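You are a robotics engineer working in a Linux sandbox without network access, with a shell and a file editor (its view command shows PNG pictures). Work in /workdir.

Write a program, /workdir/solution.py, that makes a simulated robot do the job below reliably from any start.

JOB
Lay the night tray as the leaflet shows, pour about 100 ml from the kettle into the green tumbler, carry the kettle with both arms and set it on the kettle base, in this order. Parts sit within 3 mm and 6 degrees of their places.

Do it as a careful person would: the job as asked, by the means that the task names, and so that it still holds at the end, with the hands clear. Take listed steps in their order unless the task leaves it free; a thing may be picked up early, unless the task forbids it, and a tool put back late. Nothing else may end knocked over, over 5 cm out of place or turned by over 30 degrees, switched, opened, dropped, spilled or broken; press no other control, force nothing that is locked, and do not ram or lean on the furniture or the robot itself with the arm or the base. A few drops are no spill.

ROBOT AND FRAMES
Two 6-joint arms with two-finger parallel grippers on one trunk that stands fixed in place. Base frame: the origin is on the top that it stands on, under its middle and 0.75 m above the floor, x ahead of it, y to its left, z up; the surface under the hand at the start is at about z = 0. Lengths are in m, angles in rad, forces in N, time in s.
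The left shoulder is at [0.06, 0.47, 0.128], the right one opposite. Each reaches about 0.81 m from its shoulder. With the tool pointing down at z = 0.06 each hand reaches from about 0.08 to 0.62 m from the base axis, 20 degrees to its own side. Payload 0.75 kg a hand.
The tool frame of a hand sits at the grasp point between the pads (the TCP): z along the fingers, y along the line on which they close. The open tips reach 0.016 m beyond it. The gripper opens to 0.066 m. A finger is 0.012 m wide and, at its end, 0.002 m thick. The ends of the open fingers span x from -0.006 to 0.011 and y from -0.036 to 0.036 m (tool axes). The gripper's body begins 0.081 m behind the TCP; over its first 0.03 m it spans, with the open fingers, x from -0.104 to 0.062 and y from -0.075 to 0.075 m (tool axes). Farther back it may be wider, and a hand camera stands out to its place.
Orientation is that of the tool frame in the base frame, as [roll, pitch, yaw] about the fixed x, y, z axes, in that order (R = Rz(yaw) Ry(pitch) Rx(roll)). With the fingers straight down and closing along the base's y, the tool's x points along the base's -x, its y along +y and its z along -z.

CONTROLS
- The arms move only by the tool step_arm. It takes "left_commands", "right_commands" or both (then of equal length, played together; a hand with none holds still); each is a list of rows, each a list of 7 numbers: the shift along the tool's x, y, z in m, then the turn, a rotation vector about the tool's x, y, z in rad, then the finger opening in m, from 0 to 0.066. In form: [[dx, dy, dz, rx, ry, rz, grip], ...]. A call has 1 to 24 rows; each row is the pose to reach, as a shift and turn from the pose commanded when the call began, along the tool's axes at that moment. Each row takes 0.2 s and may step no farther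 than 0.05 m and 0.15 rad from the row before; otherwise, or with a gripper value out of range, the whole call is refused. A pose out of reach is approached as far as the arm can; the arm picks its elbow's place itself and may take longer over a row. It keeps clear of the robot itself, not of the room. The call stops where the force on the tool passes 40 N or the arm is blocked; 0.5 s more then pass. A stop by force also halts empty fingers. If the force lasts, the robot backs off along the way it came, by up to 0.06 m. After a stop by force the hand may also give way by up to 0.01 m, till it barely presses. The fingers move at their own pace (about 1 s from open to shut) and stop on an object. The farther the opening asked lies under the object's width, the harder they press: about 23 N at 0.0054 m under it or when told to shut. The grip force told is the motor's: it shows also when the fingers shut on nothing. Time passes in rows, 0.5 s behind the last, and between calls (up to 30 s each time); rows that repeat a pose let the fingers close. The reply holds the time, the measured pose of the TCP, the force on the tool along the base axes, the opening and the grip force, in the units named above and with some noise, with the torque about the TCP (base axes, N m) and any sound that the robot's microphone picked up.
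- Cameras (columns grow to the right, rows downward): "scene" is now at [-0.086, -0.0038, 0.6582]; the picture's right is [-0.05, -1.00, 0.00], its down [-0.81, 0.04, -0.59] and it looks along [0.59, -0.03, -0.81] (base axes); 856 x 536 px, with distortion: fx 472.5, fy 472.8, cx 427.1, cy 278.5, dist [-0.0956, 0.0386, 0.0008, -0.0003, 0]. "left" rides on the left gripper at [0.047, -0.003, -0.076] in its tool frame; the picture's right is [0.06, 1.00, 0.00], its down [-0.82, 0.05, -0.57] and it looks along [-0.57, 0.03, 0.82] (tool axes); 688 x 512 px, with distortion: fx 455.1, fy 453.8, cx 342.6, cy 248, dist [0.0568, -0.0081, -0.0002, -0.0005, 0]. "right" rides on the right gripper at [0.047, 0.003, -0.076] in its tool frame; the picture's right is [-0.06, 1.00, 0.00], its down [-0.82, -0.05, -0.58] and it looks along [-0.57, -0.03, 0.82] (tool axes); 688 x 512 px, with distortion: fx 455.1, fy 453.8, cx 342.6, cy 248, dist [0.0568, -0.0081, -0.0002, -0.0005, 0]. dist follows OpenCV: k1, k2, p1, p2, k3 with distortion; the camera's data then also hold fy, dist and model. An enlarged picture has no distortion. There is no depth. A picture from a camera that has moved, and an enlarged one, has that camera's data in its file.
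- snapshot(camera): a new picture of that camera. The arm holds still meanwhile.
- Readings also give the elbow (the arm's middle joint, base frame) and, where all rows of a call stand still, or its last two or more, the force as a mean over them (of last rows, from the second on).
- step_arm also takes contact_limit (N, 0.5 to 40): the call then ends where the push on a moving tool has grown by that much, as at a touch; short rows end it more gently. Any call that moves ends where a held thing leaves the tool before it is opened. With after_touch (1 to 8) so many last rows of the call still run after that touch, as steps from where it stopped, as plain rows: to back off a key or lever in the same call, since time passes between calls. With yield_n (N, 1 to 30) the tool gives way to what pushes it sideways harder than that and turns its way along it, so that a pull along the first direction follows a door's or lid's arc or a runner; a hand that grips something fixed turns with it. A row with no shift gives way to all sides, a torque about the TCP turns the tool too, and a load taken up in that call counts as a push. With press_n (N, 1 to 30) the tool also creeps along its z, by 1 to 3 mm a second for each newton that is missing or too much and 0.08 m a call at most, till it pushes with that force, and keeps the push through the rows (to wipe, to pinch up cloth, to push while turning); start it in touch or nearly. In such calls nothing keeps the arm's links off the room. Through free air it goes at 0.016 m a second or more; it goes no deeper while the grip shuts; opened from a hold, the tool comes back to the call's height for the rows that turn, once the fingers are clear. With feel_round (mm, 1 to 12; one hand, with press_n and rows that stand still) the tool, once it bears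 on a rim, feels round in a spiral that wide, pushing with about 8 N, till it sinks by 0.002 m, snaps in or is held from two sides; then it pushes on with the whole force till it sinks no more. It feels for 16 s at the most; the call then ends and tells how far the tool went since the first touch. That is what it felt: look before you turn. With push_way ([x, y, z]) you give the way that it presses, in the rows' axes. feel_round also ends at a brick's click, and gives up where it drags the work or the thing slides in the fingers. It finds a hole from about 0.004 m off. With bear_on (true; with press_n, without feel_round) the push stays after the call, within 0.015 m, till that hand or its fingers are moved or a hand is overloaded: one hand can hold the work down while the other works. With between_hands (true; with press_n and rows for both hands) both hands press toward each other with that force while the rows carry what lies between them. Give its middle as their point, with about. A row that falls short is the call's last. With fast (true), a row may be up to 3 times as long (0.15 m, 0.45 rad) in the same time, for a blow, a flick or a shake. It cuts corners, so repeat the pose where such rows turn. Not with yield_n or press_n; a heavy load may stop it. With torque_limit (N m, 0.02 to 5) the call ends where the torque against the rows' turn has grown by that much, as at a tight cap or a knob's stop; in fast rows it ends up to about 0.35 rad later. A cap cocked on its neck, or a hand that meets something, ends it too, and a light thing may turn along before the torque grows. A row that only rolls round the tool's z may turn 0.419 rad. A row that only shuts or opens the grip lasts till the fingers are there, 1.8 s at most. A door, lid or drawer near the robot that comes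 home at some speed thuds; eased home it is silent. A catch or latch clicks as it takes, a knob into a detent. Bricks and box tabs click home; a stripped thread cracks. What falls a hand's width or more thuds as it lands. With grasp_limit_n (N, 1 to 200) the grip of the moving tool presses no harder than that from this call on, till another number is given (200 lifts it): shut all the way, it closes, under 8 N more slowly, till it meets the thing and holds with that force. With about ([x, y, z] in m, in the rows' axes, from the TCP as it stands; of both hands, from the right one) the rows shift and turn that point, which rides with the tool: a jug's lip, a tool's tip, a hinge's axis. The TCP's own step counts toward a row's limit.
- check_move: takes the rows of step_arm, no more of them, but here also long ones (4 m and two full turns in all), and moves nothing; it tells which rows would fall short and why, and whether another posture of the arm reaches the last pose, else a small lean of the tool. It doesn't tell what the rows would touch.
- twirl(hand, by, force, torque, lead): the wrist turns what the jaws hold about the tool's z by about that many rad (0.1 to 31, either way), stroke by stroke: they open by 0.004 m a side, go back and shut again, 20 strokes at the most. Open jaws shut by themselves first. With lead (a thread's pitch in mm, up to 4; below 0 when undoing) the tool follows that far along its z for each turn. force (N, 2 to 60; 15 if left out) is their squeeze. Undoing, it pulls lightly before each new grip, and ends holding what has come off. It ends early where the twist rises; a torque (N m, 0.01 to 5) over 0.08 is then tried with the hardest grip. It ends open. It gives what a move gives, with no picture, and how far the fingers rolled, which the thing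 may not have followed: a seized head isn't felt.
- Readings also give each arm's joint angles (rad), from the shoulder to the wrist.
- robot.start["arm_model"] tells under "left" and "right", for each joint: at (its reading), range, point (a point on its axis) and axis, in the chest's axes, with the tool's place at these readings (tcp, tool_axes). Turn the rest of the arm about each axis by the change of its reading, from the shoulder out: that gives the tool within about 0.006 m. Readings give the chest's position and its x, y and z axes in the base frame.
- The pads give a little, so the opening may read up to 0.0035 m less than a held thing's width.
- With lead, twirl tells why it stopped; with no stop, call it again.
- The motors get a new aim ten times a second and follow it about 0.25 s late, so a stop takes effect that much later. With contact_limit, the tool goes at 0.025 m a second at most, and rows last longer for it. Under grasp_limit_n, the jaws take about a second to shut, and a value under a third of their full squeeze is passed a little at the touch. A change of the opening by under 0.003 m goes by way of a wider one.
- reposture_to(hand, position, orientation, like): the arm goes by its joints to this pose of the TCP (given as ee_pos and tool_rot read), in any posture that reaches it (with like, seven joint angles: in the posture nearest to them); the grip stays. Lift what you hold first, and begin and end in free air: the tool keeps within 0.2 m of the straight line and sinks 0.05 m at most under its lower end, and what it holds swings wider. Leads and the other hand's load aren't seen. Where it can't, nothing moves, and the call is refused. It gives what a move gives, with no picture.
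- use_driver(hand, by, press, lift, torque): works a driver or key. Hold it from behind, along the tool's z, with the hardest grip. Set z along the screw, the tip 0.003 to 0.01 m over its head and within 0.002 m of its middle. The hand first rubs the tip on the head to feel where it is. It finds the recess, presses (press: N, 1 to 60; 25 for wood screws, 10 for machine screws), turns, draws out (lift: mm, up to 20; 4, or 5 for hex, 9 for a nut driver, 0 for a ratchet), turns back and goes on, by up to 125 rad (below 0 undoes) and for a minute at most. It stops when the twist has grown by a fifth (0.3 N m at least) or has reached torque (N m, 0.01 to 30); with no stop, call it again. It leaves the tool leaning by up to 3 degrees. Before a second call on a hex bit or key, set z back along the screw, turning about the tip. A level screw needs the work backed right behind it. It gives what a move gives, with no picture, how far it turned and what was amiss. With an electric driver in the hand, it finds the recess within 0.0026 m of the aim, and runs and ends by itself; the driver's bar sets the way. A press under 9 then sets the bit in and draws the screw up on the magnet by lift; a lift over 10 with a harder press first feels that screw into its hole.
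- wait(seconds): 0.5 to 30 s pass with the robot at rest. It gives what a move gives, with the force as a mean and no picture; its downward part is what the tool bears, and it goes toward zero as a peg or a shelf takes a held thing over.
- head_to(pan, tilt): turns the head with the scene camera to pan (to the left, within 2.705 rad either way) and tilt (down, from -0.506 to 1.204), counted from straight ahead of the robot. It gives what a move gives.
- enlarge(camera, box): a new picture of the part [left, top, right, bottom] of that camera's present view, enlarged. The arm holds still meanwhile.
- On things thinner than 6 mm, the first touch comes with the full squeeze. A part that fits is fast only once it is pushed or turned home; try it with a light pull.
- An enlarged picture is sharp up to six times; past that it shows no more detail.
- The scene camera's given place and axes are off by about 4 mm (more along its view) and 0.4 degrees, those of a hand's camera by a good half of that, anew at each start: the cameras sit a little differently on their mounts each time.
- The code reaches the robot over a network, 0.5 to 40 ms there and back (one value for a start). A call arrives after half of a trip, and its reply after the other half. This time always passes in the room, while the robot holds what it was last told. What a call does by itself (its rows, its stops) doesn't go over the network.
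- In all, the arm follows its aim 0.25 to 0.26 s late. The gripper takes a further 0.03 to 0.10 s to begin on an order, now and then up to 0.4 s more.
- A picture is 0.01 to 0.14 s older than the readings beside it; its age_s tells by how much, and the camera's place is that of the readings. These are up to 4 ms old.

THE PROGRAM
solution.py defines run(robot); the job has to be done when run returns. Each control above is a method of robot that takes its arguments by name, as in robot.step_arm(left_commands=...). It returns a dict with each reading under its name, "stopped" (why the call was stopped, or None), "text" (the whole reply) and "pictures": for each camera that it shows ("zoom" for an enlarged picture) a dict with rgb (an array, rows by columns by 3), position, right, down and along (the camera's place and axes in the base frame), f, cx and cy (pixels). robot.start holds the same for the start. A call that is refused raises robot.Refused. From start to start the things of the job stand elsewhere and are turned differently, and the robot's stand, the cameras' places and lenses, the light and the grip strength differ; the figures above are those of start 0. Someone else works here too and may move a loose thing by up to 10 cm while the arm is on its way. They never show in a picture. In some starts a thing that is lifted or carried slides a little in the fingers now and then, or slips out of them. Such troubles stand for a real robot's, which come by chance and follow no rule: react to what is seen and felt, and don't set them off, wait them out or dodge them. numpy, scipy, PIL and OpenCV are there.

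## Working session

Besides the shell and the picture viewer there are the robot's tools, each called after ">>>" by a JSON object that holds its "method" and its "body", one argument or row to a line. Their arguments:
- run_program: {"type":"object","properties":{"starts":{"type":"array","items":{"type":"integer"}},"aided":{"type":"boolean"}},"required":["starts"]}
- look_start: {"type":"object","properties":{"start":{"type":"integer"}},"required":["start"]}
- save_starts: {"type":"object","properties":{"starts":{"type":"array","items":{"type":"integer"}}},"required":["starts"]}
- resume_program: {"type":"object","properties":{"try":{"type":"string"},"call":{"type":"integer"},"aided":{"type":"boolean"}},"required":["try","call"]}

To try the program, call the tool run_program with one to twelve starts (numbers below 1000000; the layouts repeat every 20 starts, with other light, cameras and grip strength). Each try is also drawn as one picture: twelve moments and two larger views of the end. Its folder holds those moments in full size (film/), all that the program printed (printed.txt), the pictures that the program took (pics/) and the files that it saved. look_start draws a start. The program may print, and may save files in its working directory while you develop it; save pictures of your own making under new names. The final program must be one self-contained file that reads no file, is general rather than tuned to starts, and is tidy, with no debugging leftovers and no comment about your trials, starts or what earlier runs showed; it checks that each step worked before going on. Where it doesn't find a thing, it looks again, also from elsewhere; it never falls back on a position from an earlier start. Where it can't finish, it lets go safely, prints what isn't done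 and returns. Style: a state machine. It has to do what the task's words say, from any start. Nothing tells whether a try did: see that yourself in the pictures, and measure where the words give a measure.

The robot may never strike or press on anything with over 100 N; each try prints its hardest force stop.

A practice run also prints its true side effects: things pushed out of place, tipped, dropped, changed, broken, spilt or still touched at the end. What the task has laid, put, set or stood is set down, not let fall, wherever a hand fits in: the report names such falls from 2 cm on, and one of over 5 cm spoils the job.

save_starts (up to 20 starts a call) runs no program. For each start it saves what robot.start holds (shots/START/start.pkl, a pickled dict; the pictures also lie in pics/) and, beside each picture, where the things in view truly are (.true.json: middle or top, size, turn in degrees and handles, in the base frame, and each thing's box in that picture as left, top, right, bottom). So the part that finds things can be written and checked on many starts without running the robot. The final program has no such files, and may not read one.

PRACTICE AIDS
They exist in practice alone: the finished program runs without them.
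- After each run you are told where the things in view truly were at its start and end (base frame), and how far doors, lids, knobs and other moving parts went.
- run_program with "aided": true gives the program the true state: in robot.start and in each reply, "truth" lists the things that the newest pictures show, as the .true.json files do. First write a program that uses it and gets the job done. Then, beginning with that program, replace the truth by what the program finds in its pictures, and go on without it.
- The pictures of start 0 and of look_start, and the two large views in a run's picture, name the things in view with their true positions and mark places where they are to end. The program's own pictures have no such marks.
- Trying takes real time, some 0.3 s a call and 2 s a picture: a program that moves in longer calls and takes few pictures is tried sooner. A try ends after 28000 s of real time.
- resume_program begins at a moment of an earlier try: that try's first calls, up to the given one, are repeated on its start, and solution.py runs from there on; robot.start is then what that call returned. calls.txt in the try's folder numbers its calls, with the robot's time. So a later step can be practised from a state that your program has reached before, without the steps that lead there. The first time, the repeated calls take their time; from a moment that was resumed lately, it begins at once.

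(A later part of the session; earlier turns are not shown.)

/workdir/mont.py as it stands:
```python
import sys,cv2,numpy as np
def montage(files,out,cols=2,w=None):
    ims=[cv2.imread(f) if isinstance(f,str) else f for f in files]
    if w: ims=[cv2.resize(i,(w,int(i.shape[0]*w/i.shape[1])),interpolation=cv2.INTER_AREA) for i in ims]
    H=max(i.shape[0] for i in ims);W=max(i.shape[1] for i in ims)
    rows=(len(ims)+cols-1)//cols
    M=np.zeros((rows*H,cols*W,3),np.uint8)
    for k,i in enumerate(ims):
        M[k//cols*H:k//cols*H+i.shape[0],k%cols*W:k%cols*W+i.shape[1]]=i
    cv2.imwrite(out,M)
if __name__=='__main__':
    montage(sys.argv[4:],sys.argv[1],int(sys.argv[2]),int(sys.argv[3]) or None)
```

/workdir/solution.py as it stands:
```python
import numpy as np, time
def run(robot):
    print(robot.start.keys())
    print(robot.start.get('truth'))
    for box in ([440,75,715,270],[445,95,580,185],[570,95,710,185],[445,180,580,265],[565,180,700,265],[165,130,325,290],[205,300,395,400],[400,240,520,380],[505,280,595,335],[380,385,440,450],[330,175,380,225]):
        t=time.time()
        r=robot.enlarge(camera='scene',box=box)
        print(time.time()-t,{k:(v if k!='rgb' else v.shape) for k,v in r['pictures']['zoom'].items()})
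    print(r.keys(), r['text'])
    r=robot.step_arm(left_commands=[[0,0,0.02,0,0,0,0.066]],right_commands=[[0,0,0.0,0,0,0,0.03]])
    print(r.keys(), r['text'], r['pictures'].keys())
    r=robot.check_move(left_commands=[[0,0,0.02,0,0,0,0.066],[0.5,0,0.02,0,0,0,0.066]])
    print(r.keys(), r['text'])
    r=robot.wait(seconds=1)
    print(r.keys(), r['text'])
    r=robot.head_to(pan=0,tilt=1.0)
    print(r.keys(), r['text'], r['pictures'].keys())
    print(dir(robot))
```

View /workdir/v/a.png

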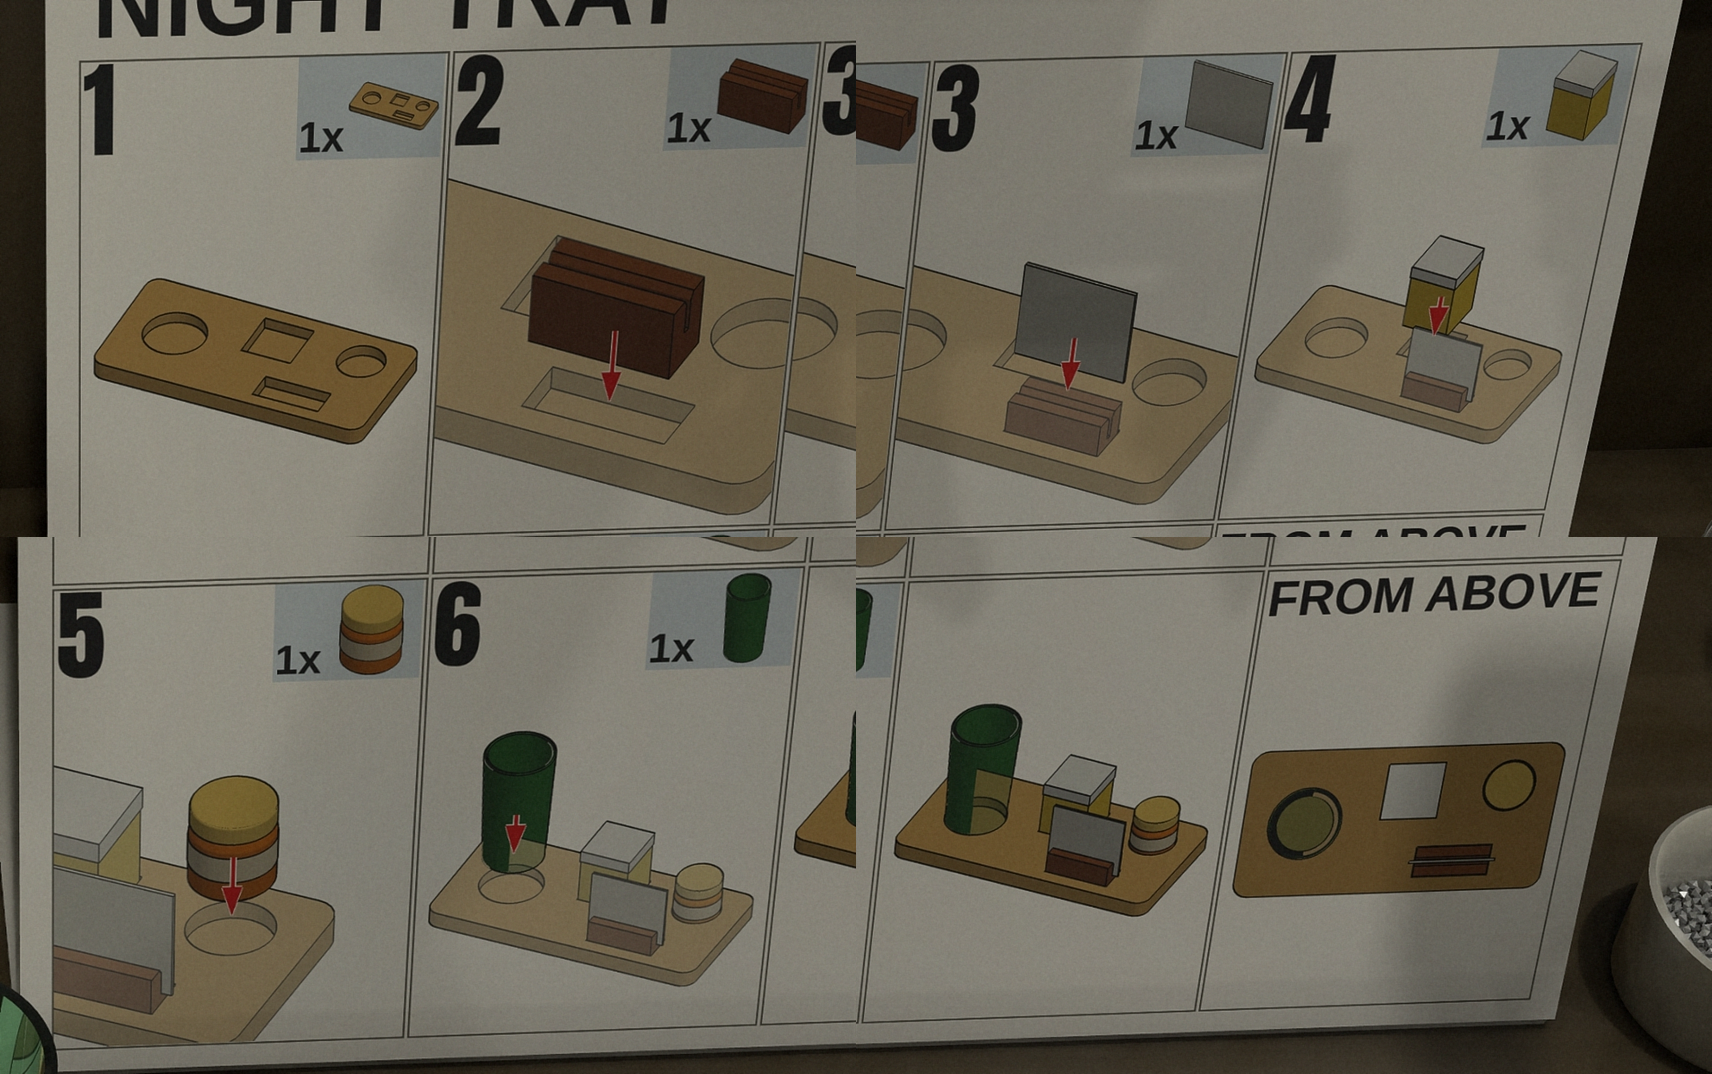

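View /workdir/v/b.png

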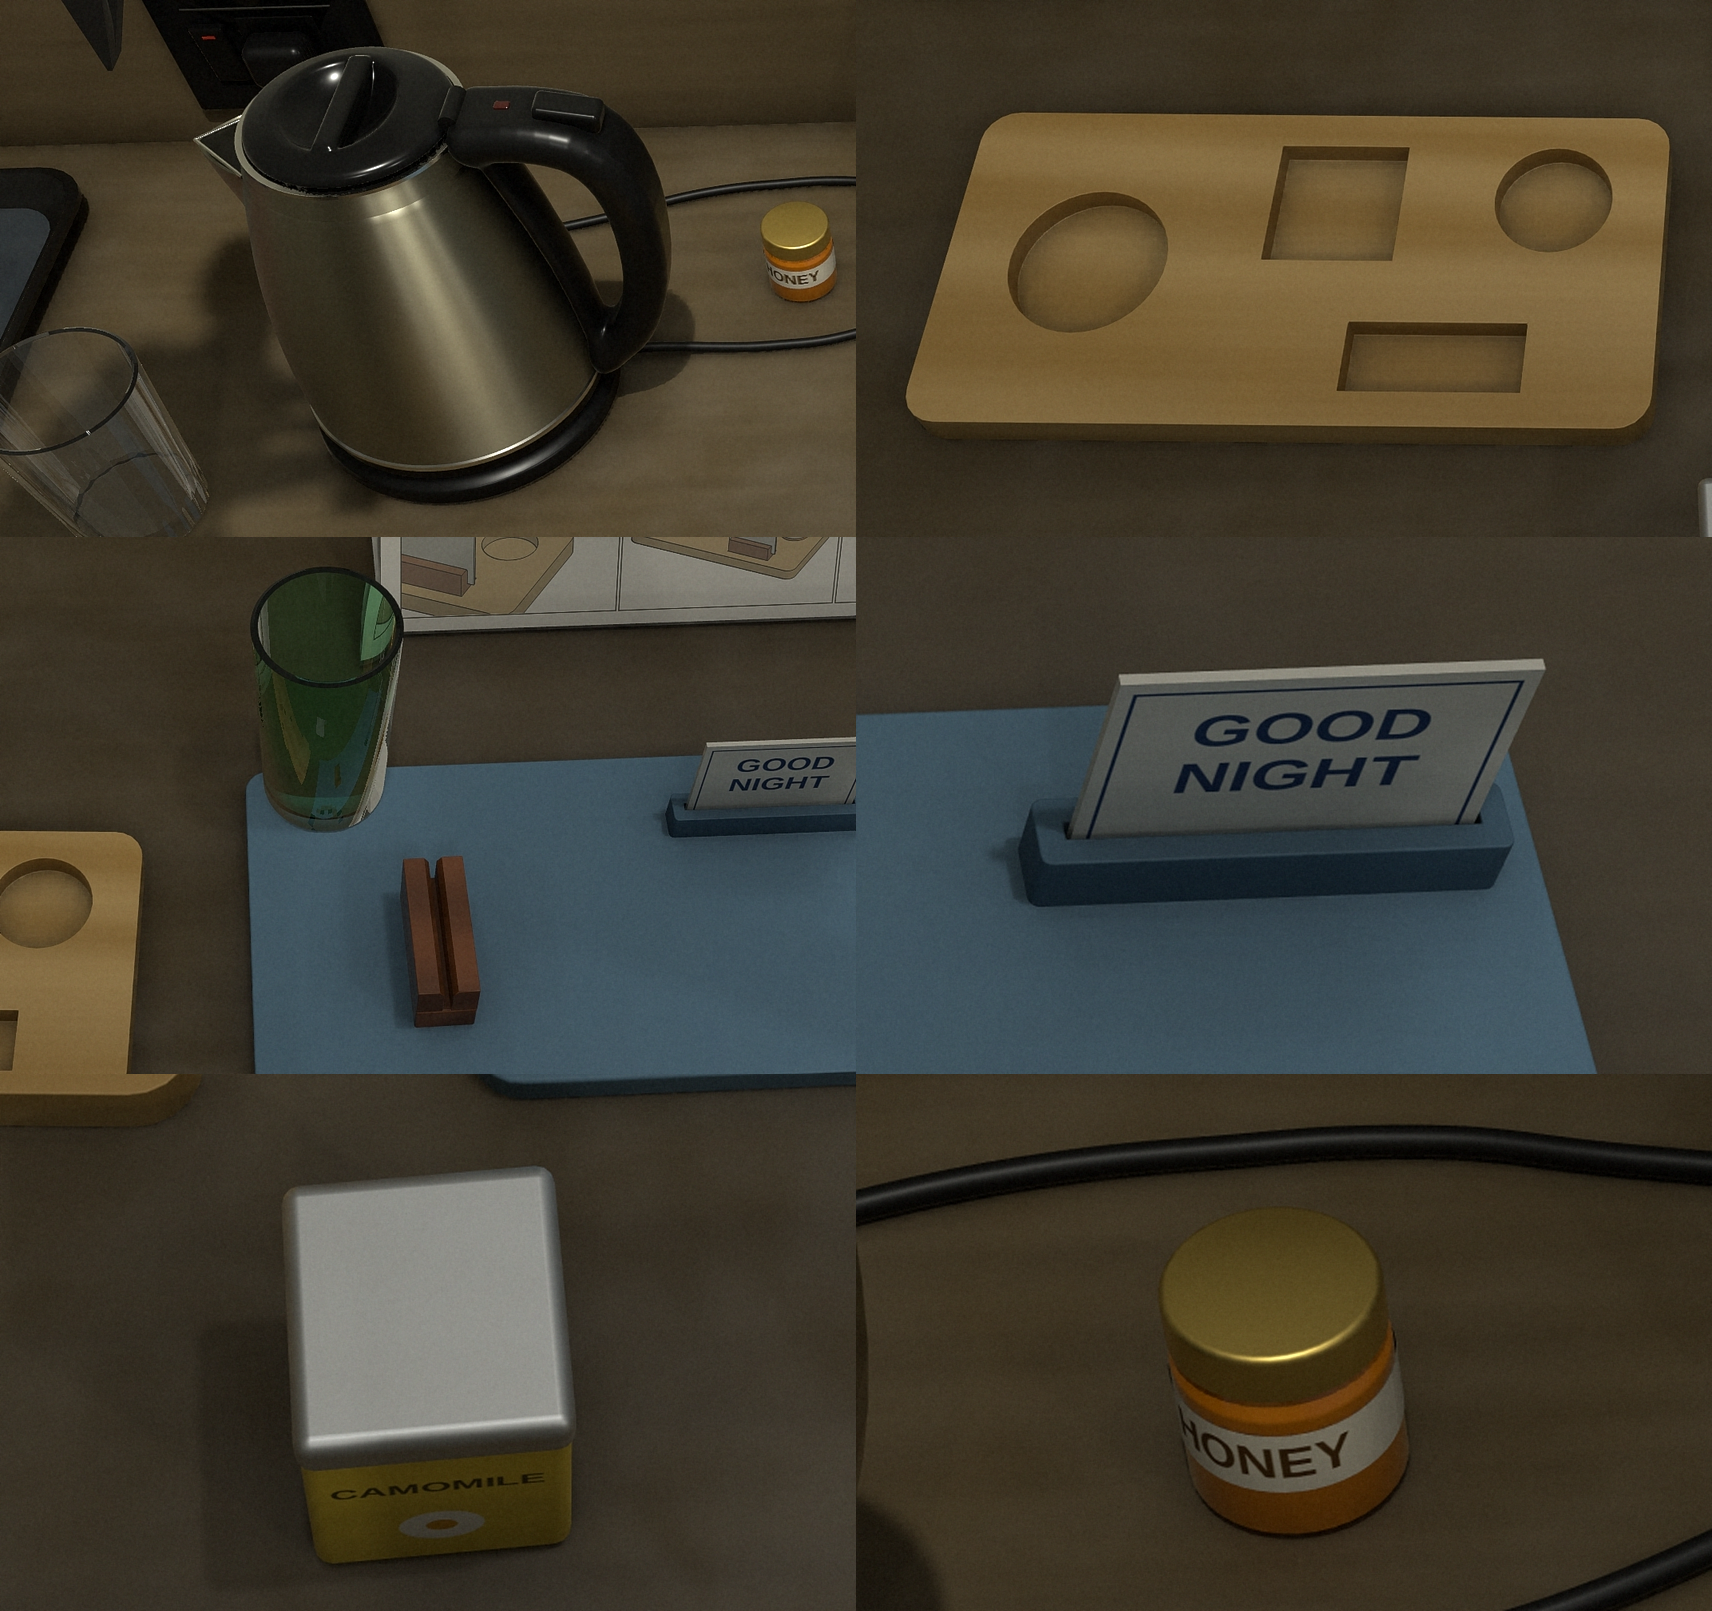

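View /workdir/runs/002_start0/film.png

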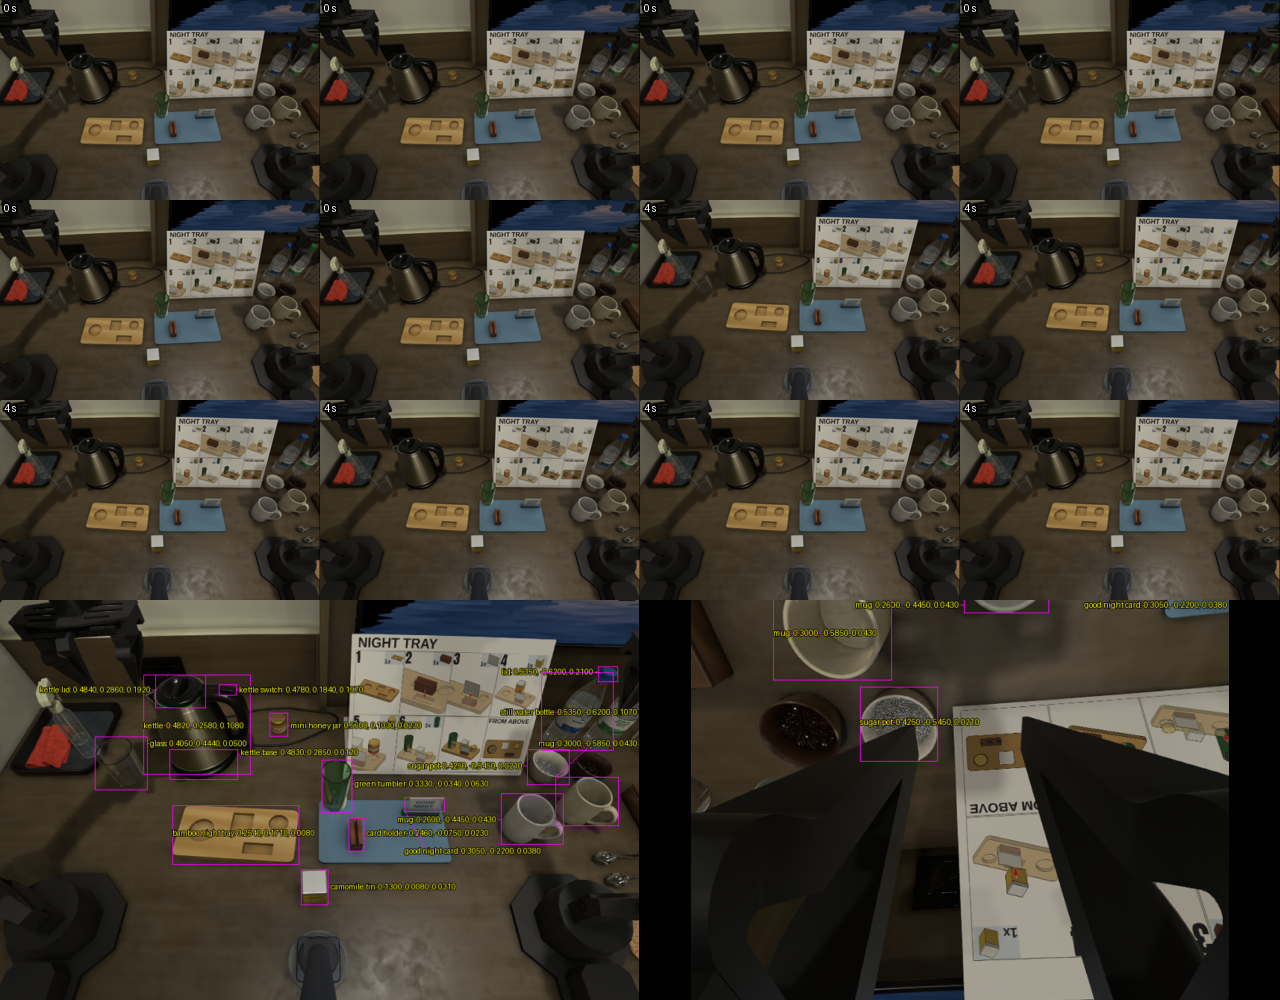

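```bash
cd /workdir; mkdir -p src dev
cat > /tmp/a.py <<'E'
import pickle,numpy as np
from scipy.spatial.transform import Rotation as Ro
from scipy.optimize import least_squares
def R(ax,a): return Ro.from_rotvec(np.array(ax,float)*a).as_matrix()
def fk(side,q,g):
    s=1 if side=='right' else -1
    p=np.array([0.06,-0.47*s,0]);A=R([0,0,1],s*q[0])@R([0,1,0],q[1])
    e=p+A@[g[0],0,g[1]];A=A@R([0,1,0],q[3]-np.pi/2)
    w=e+A@[g[2],0,0];A=A@R([1,0,0],s*q[4])@R([0,1,0],q[5])@R([1,0,0],s*q[6])
    return e,w,w+A@g[3:6],A@R([0,1,0],np.pi/2)
D=[pickle.load(open(f'shots/{s}/start.pkl','rb')) for s in range(20)]
def res(g):
    r=[]
    for d in D:
        for side in('left','right'):
            m=d['arm_model'][side];e,w,t,A=fk(side,m['at'],g)
            r+=[e-m['point'][3],w-m['point'][5],t-m['tcp'],(A.T-np.array(m['tool_axes'])).ravel()]
    return np.concatenate(r)
o=least_squares(res,[.06,.3,.3,.2,0,0]);print(o.x,abs(o.fun).max())
for d in D:
    print(d['left_ee_pos'],d['left_tool_rot'],d['right_ee_pos'],d['right_tool_rot'],d['chest position'],d['pictures']['scene']['position'],d['pictures']['scene']['f'],d['head pan, tilt'],d['pictures']['left']['f'])
    for side in('left','right'):
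        p=d['pictures'][side];A=Ro.from_euler('xyz',d[side+'_tool_rot']).as_matrix()
        if d is D[0] or d is D[1] or d is D[2]:print('    ',(A.T@(p['position']-d[side+'_ee_pos'])).round(4),(A.T@p['along']).round(3),p['dist'])
E
python3 /tmp/a.py
```

```text
[5.95587564e-02 3.00031973e-01 2.99996309e-01 1.99735815e-01
 8.01566389e-06 7.19116759e-05] 0.000979930318511988
[0.3241, 0.303, 0.3666] [3.135, -0.007, 3.142] [0.3001, -0.4699, 0.3263] [-3.14, -0.007, -3.139] [-0.0002, 0.0, 0.128] [-0.086  -0.0038  0.6582] 472.5 [-0.051, 0.937] 455.1
     [ 0.0469 -0.0025 -0.0758] [-0.573  0.035  0.819] [ 0.0568 -0.0081 -0.0002 -0.0005  0.    ]
     [ 0.0475  0.0034 -0.0758] [-0.574 -0.034  0.818] [ 0.0568 -0.0081 -0.0002 -0.0005  0.    ]
[0.2519, 0.1442, 0.3663] [3.133, -0.005, -3.142] [0.3009, -0.4698, 0.3641] [-3.14, -0.007, -3.138] [-0.0, -0.0001, 0.1282] [-0.0925  0.0193  0.6537] 394.0 [0.278, 1.002] 455.1
     [ 0.0472 -0.0035 -0.0757] [-0.575  0.035  0.817] [ 0.0568 -0.0081 -0.0002 -0.0005  0.    ]
     [ 0.0466  0.0022 -0.0759] [-0.574 -0.035  0.818] [ 0.0568 -0.0081 -0.0002 -0.0005  0.    ]
[0.2568, 0.1362, 0.3664] [3.131, -0.005, -3.141] [0.3007, -0.4697, 0.3259] [3.14, -0.007, -3.14] [0.0, -0.0, 0.1281] [-0.0909  0.0064  0.6528] 395.4 [0.093, 1.014] 455.1
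     [ 0.0465 -0.0027 -0.0756] [-0.576  0.033  0.817] [ 0.0568 -0.0081 -0.0002 -0.0005  0.    ]
     [ 0.0468  0.0034 -0.076 ] [-0.574 -0.035  0.818] [ 0.0568 -0.0081 -0.0002 -0.0005  0.    ]
[0.3009, 0.4703, 0.3632] [3.14, -0.007, 3.138] [0.2587, -0.131, 0.3664] [-3.133, -0.003, -3.141] [0.0001, 0.0002, 0.1279] [-0.0791  0.0053  0.6663] 379.0 [0.065, 0.824] 455.1
[0.2835, 0.2124, 0.3667] [3.136, -0.005, -3.141] [0.3005, -0.47, 0.3263] [3.141, -0.007, 3.14] [0.0001, 0.0001, 0.128] [-0.0884  0.0083  0.6557] 454.4 [0.115, 0.972] 455.1
[0.3012, 0.47, 0.3638] [3.14, -0.007, -3.141] [0.2602, -0.1291, 0.3657] [-3.133, -0.005, -3.142] [0.0001, 0.0001, 0.1281] [-0.0931  0.0027  0.6502] 366.4 [0.04, 1.051] 455.1
[0.3102, 0.2817, 0.3666] [3.135, -0.007, 3.141] [0.3004, -0.4702, 0.3262] [3.14, -0.005, 3.137] [-0.0001, -0.0, 0.128] [-0.0907 -0.0027  0.6526] 479.2 [-0.038, 1.016] 455.1
[0.2991, 0.1904, 0.3665] [3.135, -0.005, 3.139] [0.3004, -0.4699, 0.3263] [-3.141, -0.005, 3.14] [0.0001, 0.0001, 0.1281] [-0.0846 -0.0016  0.6599] 451.8 [-0.021, 0.915] 455.1
[0.2525, 0.1436, 0.3663] [3.133, -0.004, -3.142] [0.3006, -0.4696, 0.3261] [3.14, -0.009, -3.138] [-0.0001, -0.0001, 0.128] [-0.0888 -0.003   0.6547] 450.6 [-0.042, 0.984] 455.1
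[0.2806, 0.2174, 0.3657] [3.131, -0.007, -3.142] [0.3003, -0.47, 0.3264] [-3.14, -0.007, 3.141] [-0.0, -0.0001, 0.1279] [-0.085   0.0171  0.6619] 406.1 [0.225, 0.888] 455.1
[0.3001, 0.4702, 0.3262] [3.14, -0.007, 3.138] [0.3005, -0.4697, 0.3262] [-3.14, -0.007, -3.136] [0.0001, 0.0, 0.1281] [-0.0899  0.0116  0.6545] 373.7 [0.164, 0.99] 455.1
[0.2915, 0.2017, 0.3661] [3.133, -0.005, 3.142] [0.3003, -0.4698, 0.3265] [3.141, -0.005, -3.138] [0.0, -0.0002, 0.128] [-0.0916 -0.0078  0.6521] 419.0 [-0.112, 1.023] 455.1
[0.2551, 0.138, 0.3659] [3.131, -0.007, 3.14] [0.3006, -0.4702, 0.3259] [-3.14, -0.009, -3.14] [0.0, 0.0002, 0.1279] [-0.0865  0.0009  0.6575] 435.0 [0.012, 0.948] 455.1
[0.2818, 0.2158, 0.3662] [3.133, -0.007, 3.141] [0.3004, -0.4698, 0.3264] [-3.14, -0.007, -3.138] [-0.0, -0.0001, 0.1281] [-0.0884 -0.0208  0.6588] 375.9 [-0.283, 0.93] 455.1
[0.2714, 0.2286, 0.3663] [3.135, -0.005, 3.142] [0.3005, -0.4701, 0.3263] [-3.14, -0.005, 3.14] [0.0001, -0.0001, 0.128] [-0.0867  0.0145  0.659 ] 451.2 [0.195, 0.927] 455.1
[0.2601, 0.1295, 0.3661] [3.133, -0.005, -3.142] [0.3003, -0.4698, 0.3263] [-3.142, -0.007, 3.138] [-0.0002, 0.0001, 0.1279] [-0.089  -0.0032  0.6545] 378.0 [-0.045, 0.99] 455.1
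[0.3011, 0.4699, 0.3633] [3.14, -0.005, 3.14] [0.3011, -0.1875, 0.3662] [-3.133, -0.005, -3.14] [-0.0001, -0.0001, 0.1279] [-0.0878 -0.0171  0.6584] 414.3 [-0.232, 0.937] 455.1
[0.2842, 0.3078, 0.3672] [3.136, -0.005, -3.141] [0.3007, -0.4701, 0.3265] [-3.14, -0.007, -3.138] [0.0001, -0.0001, 0.128] [-0.0876  0.0153  0.658 ] 408.0 [0.208, 0.941] 455.1
[0.2862, 0.209, 0.3664] [3.133, -0.007, 3.14] [0.3005, -0.4702, 0.3263] [-3.14, -0.007, -3.14] [-0.0, 0.0001, 0.1281] [-0.0881 -0.0031  0.6555] 487.5 [-0.044, 0.974] 455.1
[0.3014, 0.1872, 0.3656] [3.134, -0.005, 3.141] [0.3004, -0.47, 0.3261] [3.14, -0.009, 3.142] [0.0002, 0.0003, 0.1283] [-8.61e-02 -5.00e-04  6.58e-01] 369.0 [-0.005, 0.942] 455.1
```

```bash
cd /workdir; cat > dev/base.py <<'E'
import math, time, pickle, os
import numpy as np, cv2
from scipy.spatial.transform import Rotation as Rot
np.set_printoptions(precision=4,suppress=True,linewidth=160)
def rx(a): c,s=math.cos(a),math.sin(a); return np.array([[1,0,0],[0,c,-s],[0,s,c]])
def ry(a): c,s=math.cos(a),math.sin(a); return np.array([[c,0,s],[0,1,0],[-s,0,c]])
def rz(a): c,s=math.cos(a),math.sin(a); return np.array([[c,-s,0],[s,c,0],[0,0,1]])
def pose(R=None,p=(0,0,0)):
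    T=np.eye(4)
    if R is not None:T[:3,:3]=R
    T[:3,3]=p;return T
def inv(T): return pose(T[:3,:3].T,-T[:3,:3].T@T[:3,3])
def rvec(R): return Rot.from_matrix(R).as_rotvec()
def rmat(v): return cv2.Rodrigues(np.asarray(v,float))[0]
SG={'left':-1,'right':1}
L1=math.hypot(.05955,.3);A1=math.atan2(.05955,.3);L2=.3;L3=.1997
def shoulder(side): return np.array([.06,-.47*SG[side],.128])
# q: unsigned convention (right-arm convention for both arms)
def q_of(side,j):
    s=SG[side];return np.array([s*j[0],j[1],j[3],s*j[4],j[5],s*j[6]])
def j_of(side,q):
    s=SG[side];return [s*q[0],q[1],0.,q[2],s*q[3],q[4],s*q[5]]
def chain(side,q):
    p=shoulder(side);A=rz(q[0]);ax=[np.array([0,0,1.]),A[:,1],A[:,1]];A=A@ry(q[1])
    e=p+A@[.05955,0,.3];A=A@ry(q[2]-math.pi/2);w=e+A[:,0]*L2;ax.append(A[:,0])
    A=A@rx(q[3]);ax.append(A[:,1]);A=A@ry(q[4]);ax.append(A[:,0]);A=A@rx(q[5])
    return pose(A@ry(math.pi/2),w+A[:,0]*L3),np.array([p,p,e,w,w,w]),np.array(ax)
def fk(side,q): return chain(side,q)[0]
def jac(side,q):
    T,P,A=chain(side,q);return np.vstack([np.cross(A,T[:3,3]-P).T,A.T])
def wrap(a): return (a+math.pi)%(2*math.pi)-math.pi
def ik(side,T,flip=False):
    w=T[:3,3]-T[:3,2]*L3-shoulder(side);q0=math.atan2(w[1],w[0]);r=math.hypot(w[0],w[1]);d=math.hypot(r,w[2])
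    if d>L1+L2-1e-4:return None
    a=math.acos((L1*L1+d*d-L2*L2)/(2*L1*d));b=math.acos((L1*L1+L2*L2-d*d)/(2*L1*L2))
    q1=math.pi/2-math.atan2(w[2],r)-a-A1;q2=math.pi-b+A1
    M=(rz(q0)@ry(q1+q2-math.pi/2)).T@T[:3,:3]@ry(-math.pi/2)
    q4=math.acos(np.clip(M[0,0],-1,1));s=1
    if flip:q4=-q4;s=-1
    return np.array([q0,q1,q2,math.atan2(s*M[1,0],-s*M[2,0]),q4,math.atan2(s*M[0,1],s*M[0,2])])
def read_T(r,side): return pose(Rot.from_euler('xyz',r[side+'_tool_rot']).as_matrix(),r[side+'_ee_pos'])
def down(p,yaw=0,tilt=0,taz=0):
    """tool down, camera toward -x at yaw 0; tilted so that z leans toward azimuth taz"""
    R=rz(taz)@ry(-tilt)@rz(-taz)@rz(yaw)@np.diag([-1,1,-1.]);return pose(R,p)
class Rig:
    def __init__(s,robot):
        s.robot=robot;s.r=robot.start;s.log=[];s.grip={'left':.066,'right':.066}
        s.cmd={h:read_T(s.r,h) for h in SG};s.shots=[]
    def q(s,h): return q_of(h,s.r[h+'_joint angles'])
    def note(s,tag):
        s.log.append(dict(tag=tag,cmd={h:s.cmd[h].copy() for h in SG},r={k:v for k,v in s.r.items() if k!='pictures'}))
    def rows(s,h,Ts):
        return [[*(inv(s.cmd[h])@T)[:3,3],*rvec((inv(s.cmd[h])@T)[:3,:3]),s.grip[h]] for T in Ts]
    def play(s,paths,tag='',**kw):
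        n=max(len(v) for v in paths.values())
        for i in range(0,n,20):
            part={h:(v+[v[-1]]*(n-len(v)))[i:i+20] for h,v in paths.items()}
            s.r=s.robot.step_arm(**{h+'_commands':s.rows(h,v) for h,v in part.items()},**kw)
            for h,v in part.items():s.cmd[h]=v[-1]
            if s.r['stopped']:print('STOP',s.r['stopped']);break
        s.note(tag)
    def line(s,h,T,step=.04,ang=.12,A=None):
        A=s.cmd[h] if A is None else A;d=T[:3,3]-A[:3,3];v=rvec(A[:3,:3].T@T[:3,:3])
        n=max(1,int(np.ceil(max(np.linalg.norm(d)/step,np.linalg.norm(v)/ang))))
        return [pose(A[:3,:3]@rmat(v*k/n),A[:3,3]+d*k/n) for k in range(1,n+1)]
    def go(s,h,T,tag='',hold=0,step=.04,**kw): s.play({h:s.line(h,T,step)+[T]*hold},tag,**kw)
    def wait(s,t,tag='wait'): s.r=s.robot.wait(seconds=t);s.note(tag)
    def snap(s,cam,tag='',box=None):
        r=s.robot.snapshot(camera=cam) if box is None else s.robot.enlarge(camera=cam,box=box)
        p=r['pictures'][cam if box is None else 'zoom']
        s.shots.append(dict(tag=tag,cam=cam,pic=p,r={k:v for k,v in s.r.items() if k!='pictures'},truth=r.get('truth'),cmd={h:s.cmd[h].copy() for h in SG}))
        return p
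    def zoom(s,P,size,tag=''):
        p=s.scene;d=np.array(P)-p['position'];z=d@p['along'];x,y=d@p['right']/z,d@p['down']/z
        k=1+p['dist'][0]*(x*x+y*y)+p['dist'][1]*(x*x+y*y)**2
        u,v=p['f']*x*k+p['cx'],p['f']*y*k+p['cy'];w=p['f']*size/z/2
        return s.snap('scene',tag,[max(0,int(u-w*1.6)),max(0,int(v-w)),min(856,int(u+w*1.6)),min(536,int(v+w))])
    def save(s): pickle.dump(dict(log=s.log,shots=s.shots,start={k:v for k,v in s.robot.start.items()}),open('data.pkl','wb'))
E
cat > dev/e1.py <<'E'
def run(robot):
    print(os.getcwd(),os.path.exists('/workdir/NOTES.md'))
    g=Rig(robot);g.note('start')
    for h in SG: print(g.q(h),ik(h,g.cmd[h]))
    g.play({'right':g.line('right',down([.25,-.2,.28],.6)),'left':g.line('left',down([.25,.2,.30],-.6))},'home')
    g.wait(1);g.wait(3);g.wait(10)
    for j in range(6):
        q0={h:ik(h,g.cmd[h]) for h in SG};A=[.04,.02,.02,.04,.04,.08][j]
        for k in [1,2,3,4,3,2,1,0,-1,-2,-3,-4,-3,-2,-1,0]:
            e=np.zeros(6);e[j]=A*k/4
            g.play({h:[fk(h,q0[h]+e)]*2 for h in SG},f'j{j}')
    rng=np.random.default_rng(0)
    for i in range(40):
        P={'right':down([rng.uniform(.12,.28),rng.uniform(-.3,-.05),rng.uniform(.17,.3)],rng.uniform(0,1.5),rng.uniform(0,.6),rng.uniform(.5,2.5)),
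           'left':down([rng.uniform(.12,.28),rng.uniform(.2,.28),rng.uniform(.25,.3)],rng.uniform(-1.5,0),rng.uniform(0,.3),rng.uniform(-2.5,-.5))}
        g.play({h:g.line(h,P[h])+[P[h]]*2 for h in SG},'rand')
        g.wait(1)
    g.save()
E
cat dev/base.py dev/e1.py > solution.py
```

```text
(no output)
```

>>> {"method": "run_program", "body": {
  "starts": [0]
}}

```text
start 0: the program ran to its end; ended at 266 s after 180 calls; force stops 0; side effects: none; picture: runs/003_start0/film.png
truly, at the start (base frame, m): bamboo night tray middle [0.254, 0.171, 0.008], turned -93.0 degrees; green tumbler middle [0.333, -0.034, 0.063], turned -134.0 degrees; camomile tin middle [0.13, 0.008, 0.031], turned -178.0 degrees; mini honey jar middle [0.56, 0.103, 0.023], turned 165.0 degrees; card holder middle [0.246, -0.075, 0.023], turned 1.0 degrees; good night card middle [0.305, -0.22, 0.038], turned -90.0 degrees; kettle middle [0.482, 0.258, 0.108], turned -93.0 degrees; kettle base middle [0.483, 0.285, 0.012], turned -93.0 degrees; kettle lid middle [0.484, 0.286, 0.192], turned to -0.0 degrees (shut 0.0, open 80.0); kettle switch middle [0.478, 0.184, 0.197], turned to 0.0 degrees (shut 0.0, open 14.0); mug middle [0.26, -0.445, 0.043], turned -125.0 degrees; lid middle [0.535, -0.62, 0.21], turned -80.0 degrees; mug middle [0.3, -0.585, 0.043], turned -140.0 degrees; sugar pot middle [0.425, -0.545, 0.021], turned -90.0 degrees; lid middle [0.53, -0.73, 0.21], turned -110.0 degrees; still water bottle middle [0.535, -0.62, 0.107], turned -80.0 degrees
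truly, at the end (base frame, m): bamboo night tray middle [0.254, 0.171, 0.008], turned -93.0 degrees; green tumbler middle [0.333, -0.034, 0.063], turned -134.0 degrees; camomile tin middle [0.13, 0.008, 0.031], turned -178.0 degrees; mini honey jar middle [0.56, 0.103, 0.023], turned 165.0 degrees; card holder middle [0.246, -0.075, 0.023], turned 1.0 degrees; good night card middle [0.305, -0.22, 0.038], turned -90.0 degrees; kettle middle [0.482, 0.258, 0.108], turned -93.0 degrees; kettle base middle [0.483, 0.285, 0.012], turned -93.0 degrees; night board middle [0.265, -0.135, 0.011], turned -90.0 degrees; kettle lid middle [0.484, 0.286, 0.192], turned to -0.0 degrees (shut 0.0, open 80.0); kettle switch middle [0.478, 0.184, 0.197], turned to 0.0 degrees (shut 0.0, open 14.0); night tray leaflet middle [0.512, -0.275, 0.133], turned -90.0 degrees; mug middle [0.26, -0.445, 0.043], turned -125.0 degrees; glass middle [0.405, 0.444, 0.05], turned -70.0 degrees
truly, parts that move: kettle lid turns from 0 (shut) to 80 (open) degrees: -0 at the start, -0 to -0 on the way, -0 at the end; kettle switch turns from 0 (shut) to 14 (open) degrees: 0 at the start, 0 to 0 on the way, 0 at the end; spray trigger turns from 0 (shut) to 20 (open) degrees: -0 at the start, -0 to -0 on the way, -0 at the end
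/workdir/runs/003_start0 True
[-0.565 -0.04   1.141  0.002  2.053 -0.564] [-0.565  -0.0417  1.1417  0.002   2.051  -0.5645]
[ 0.002 -0.337  1.585 -0.002  1.901 -0.002] [ 0.0017 -0.337   1.585  -0.0017  1.9006 -0.0014]
```

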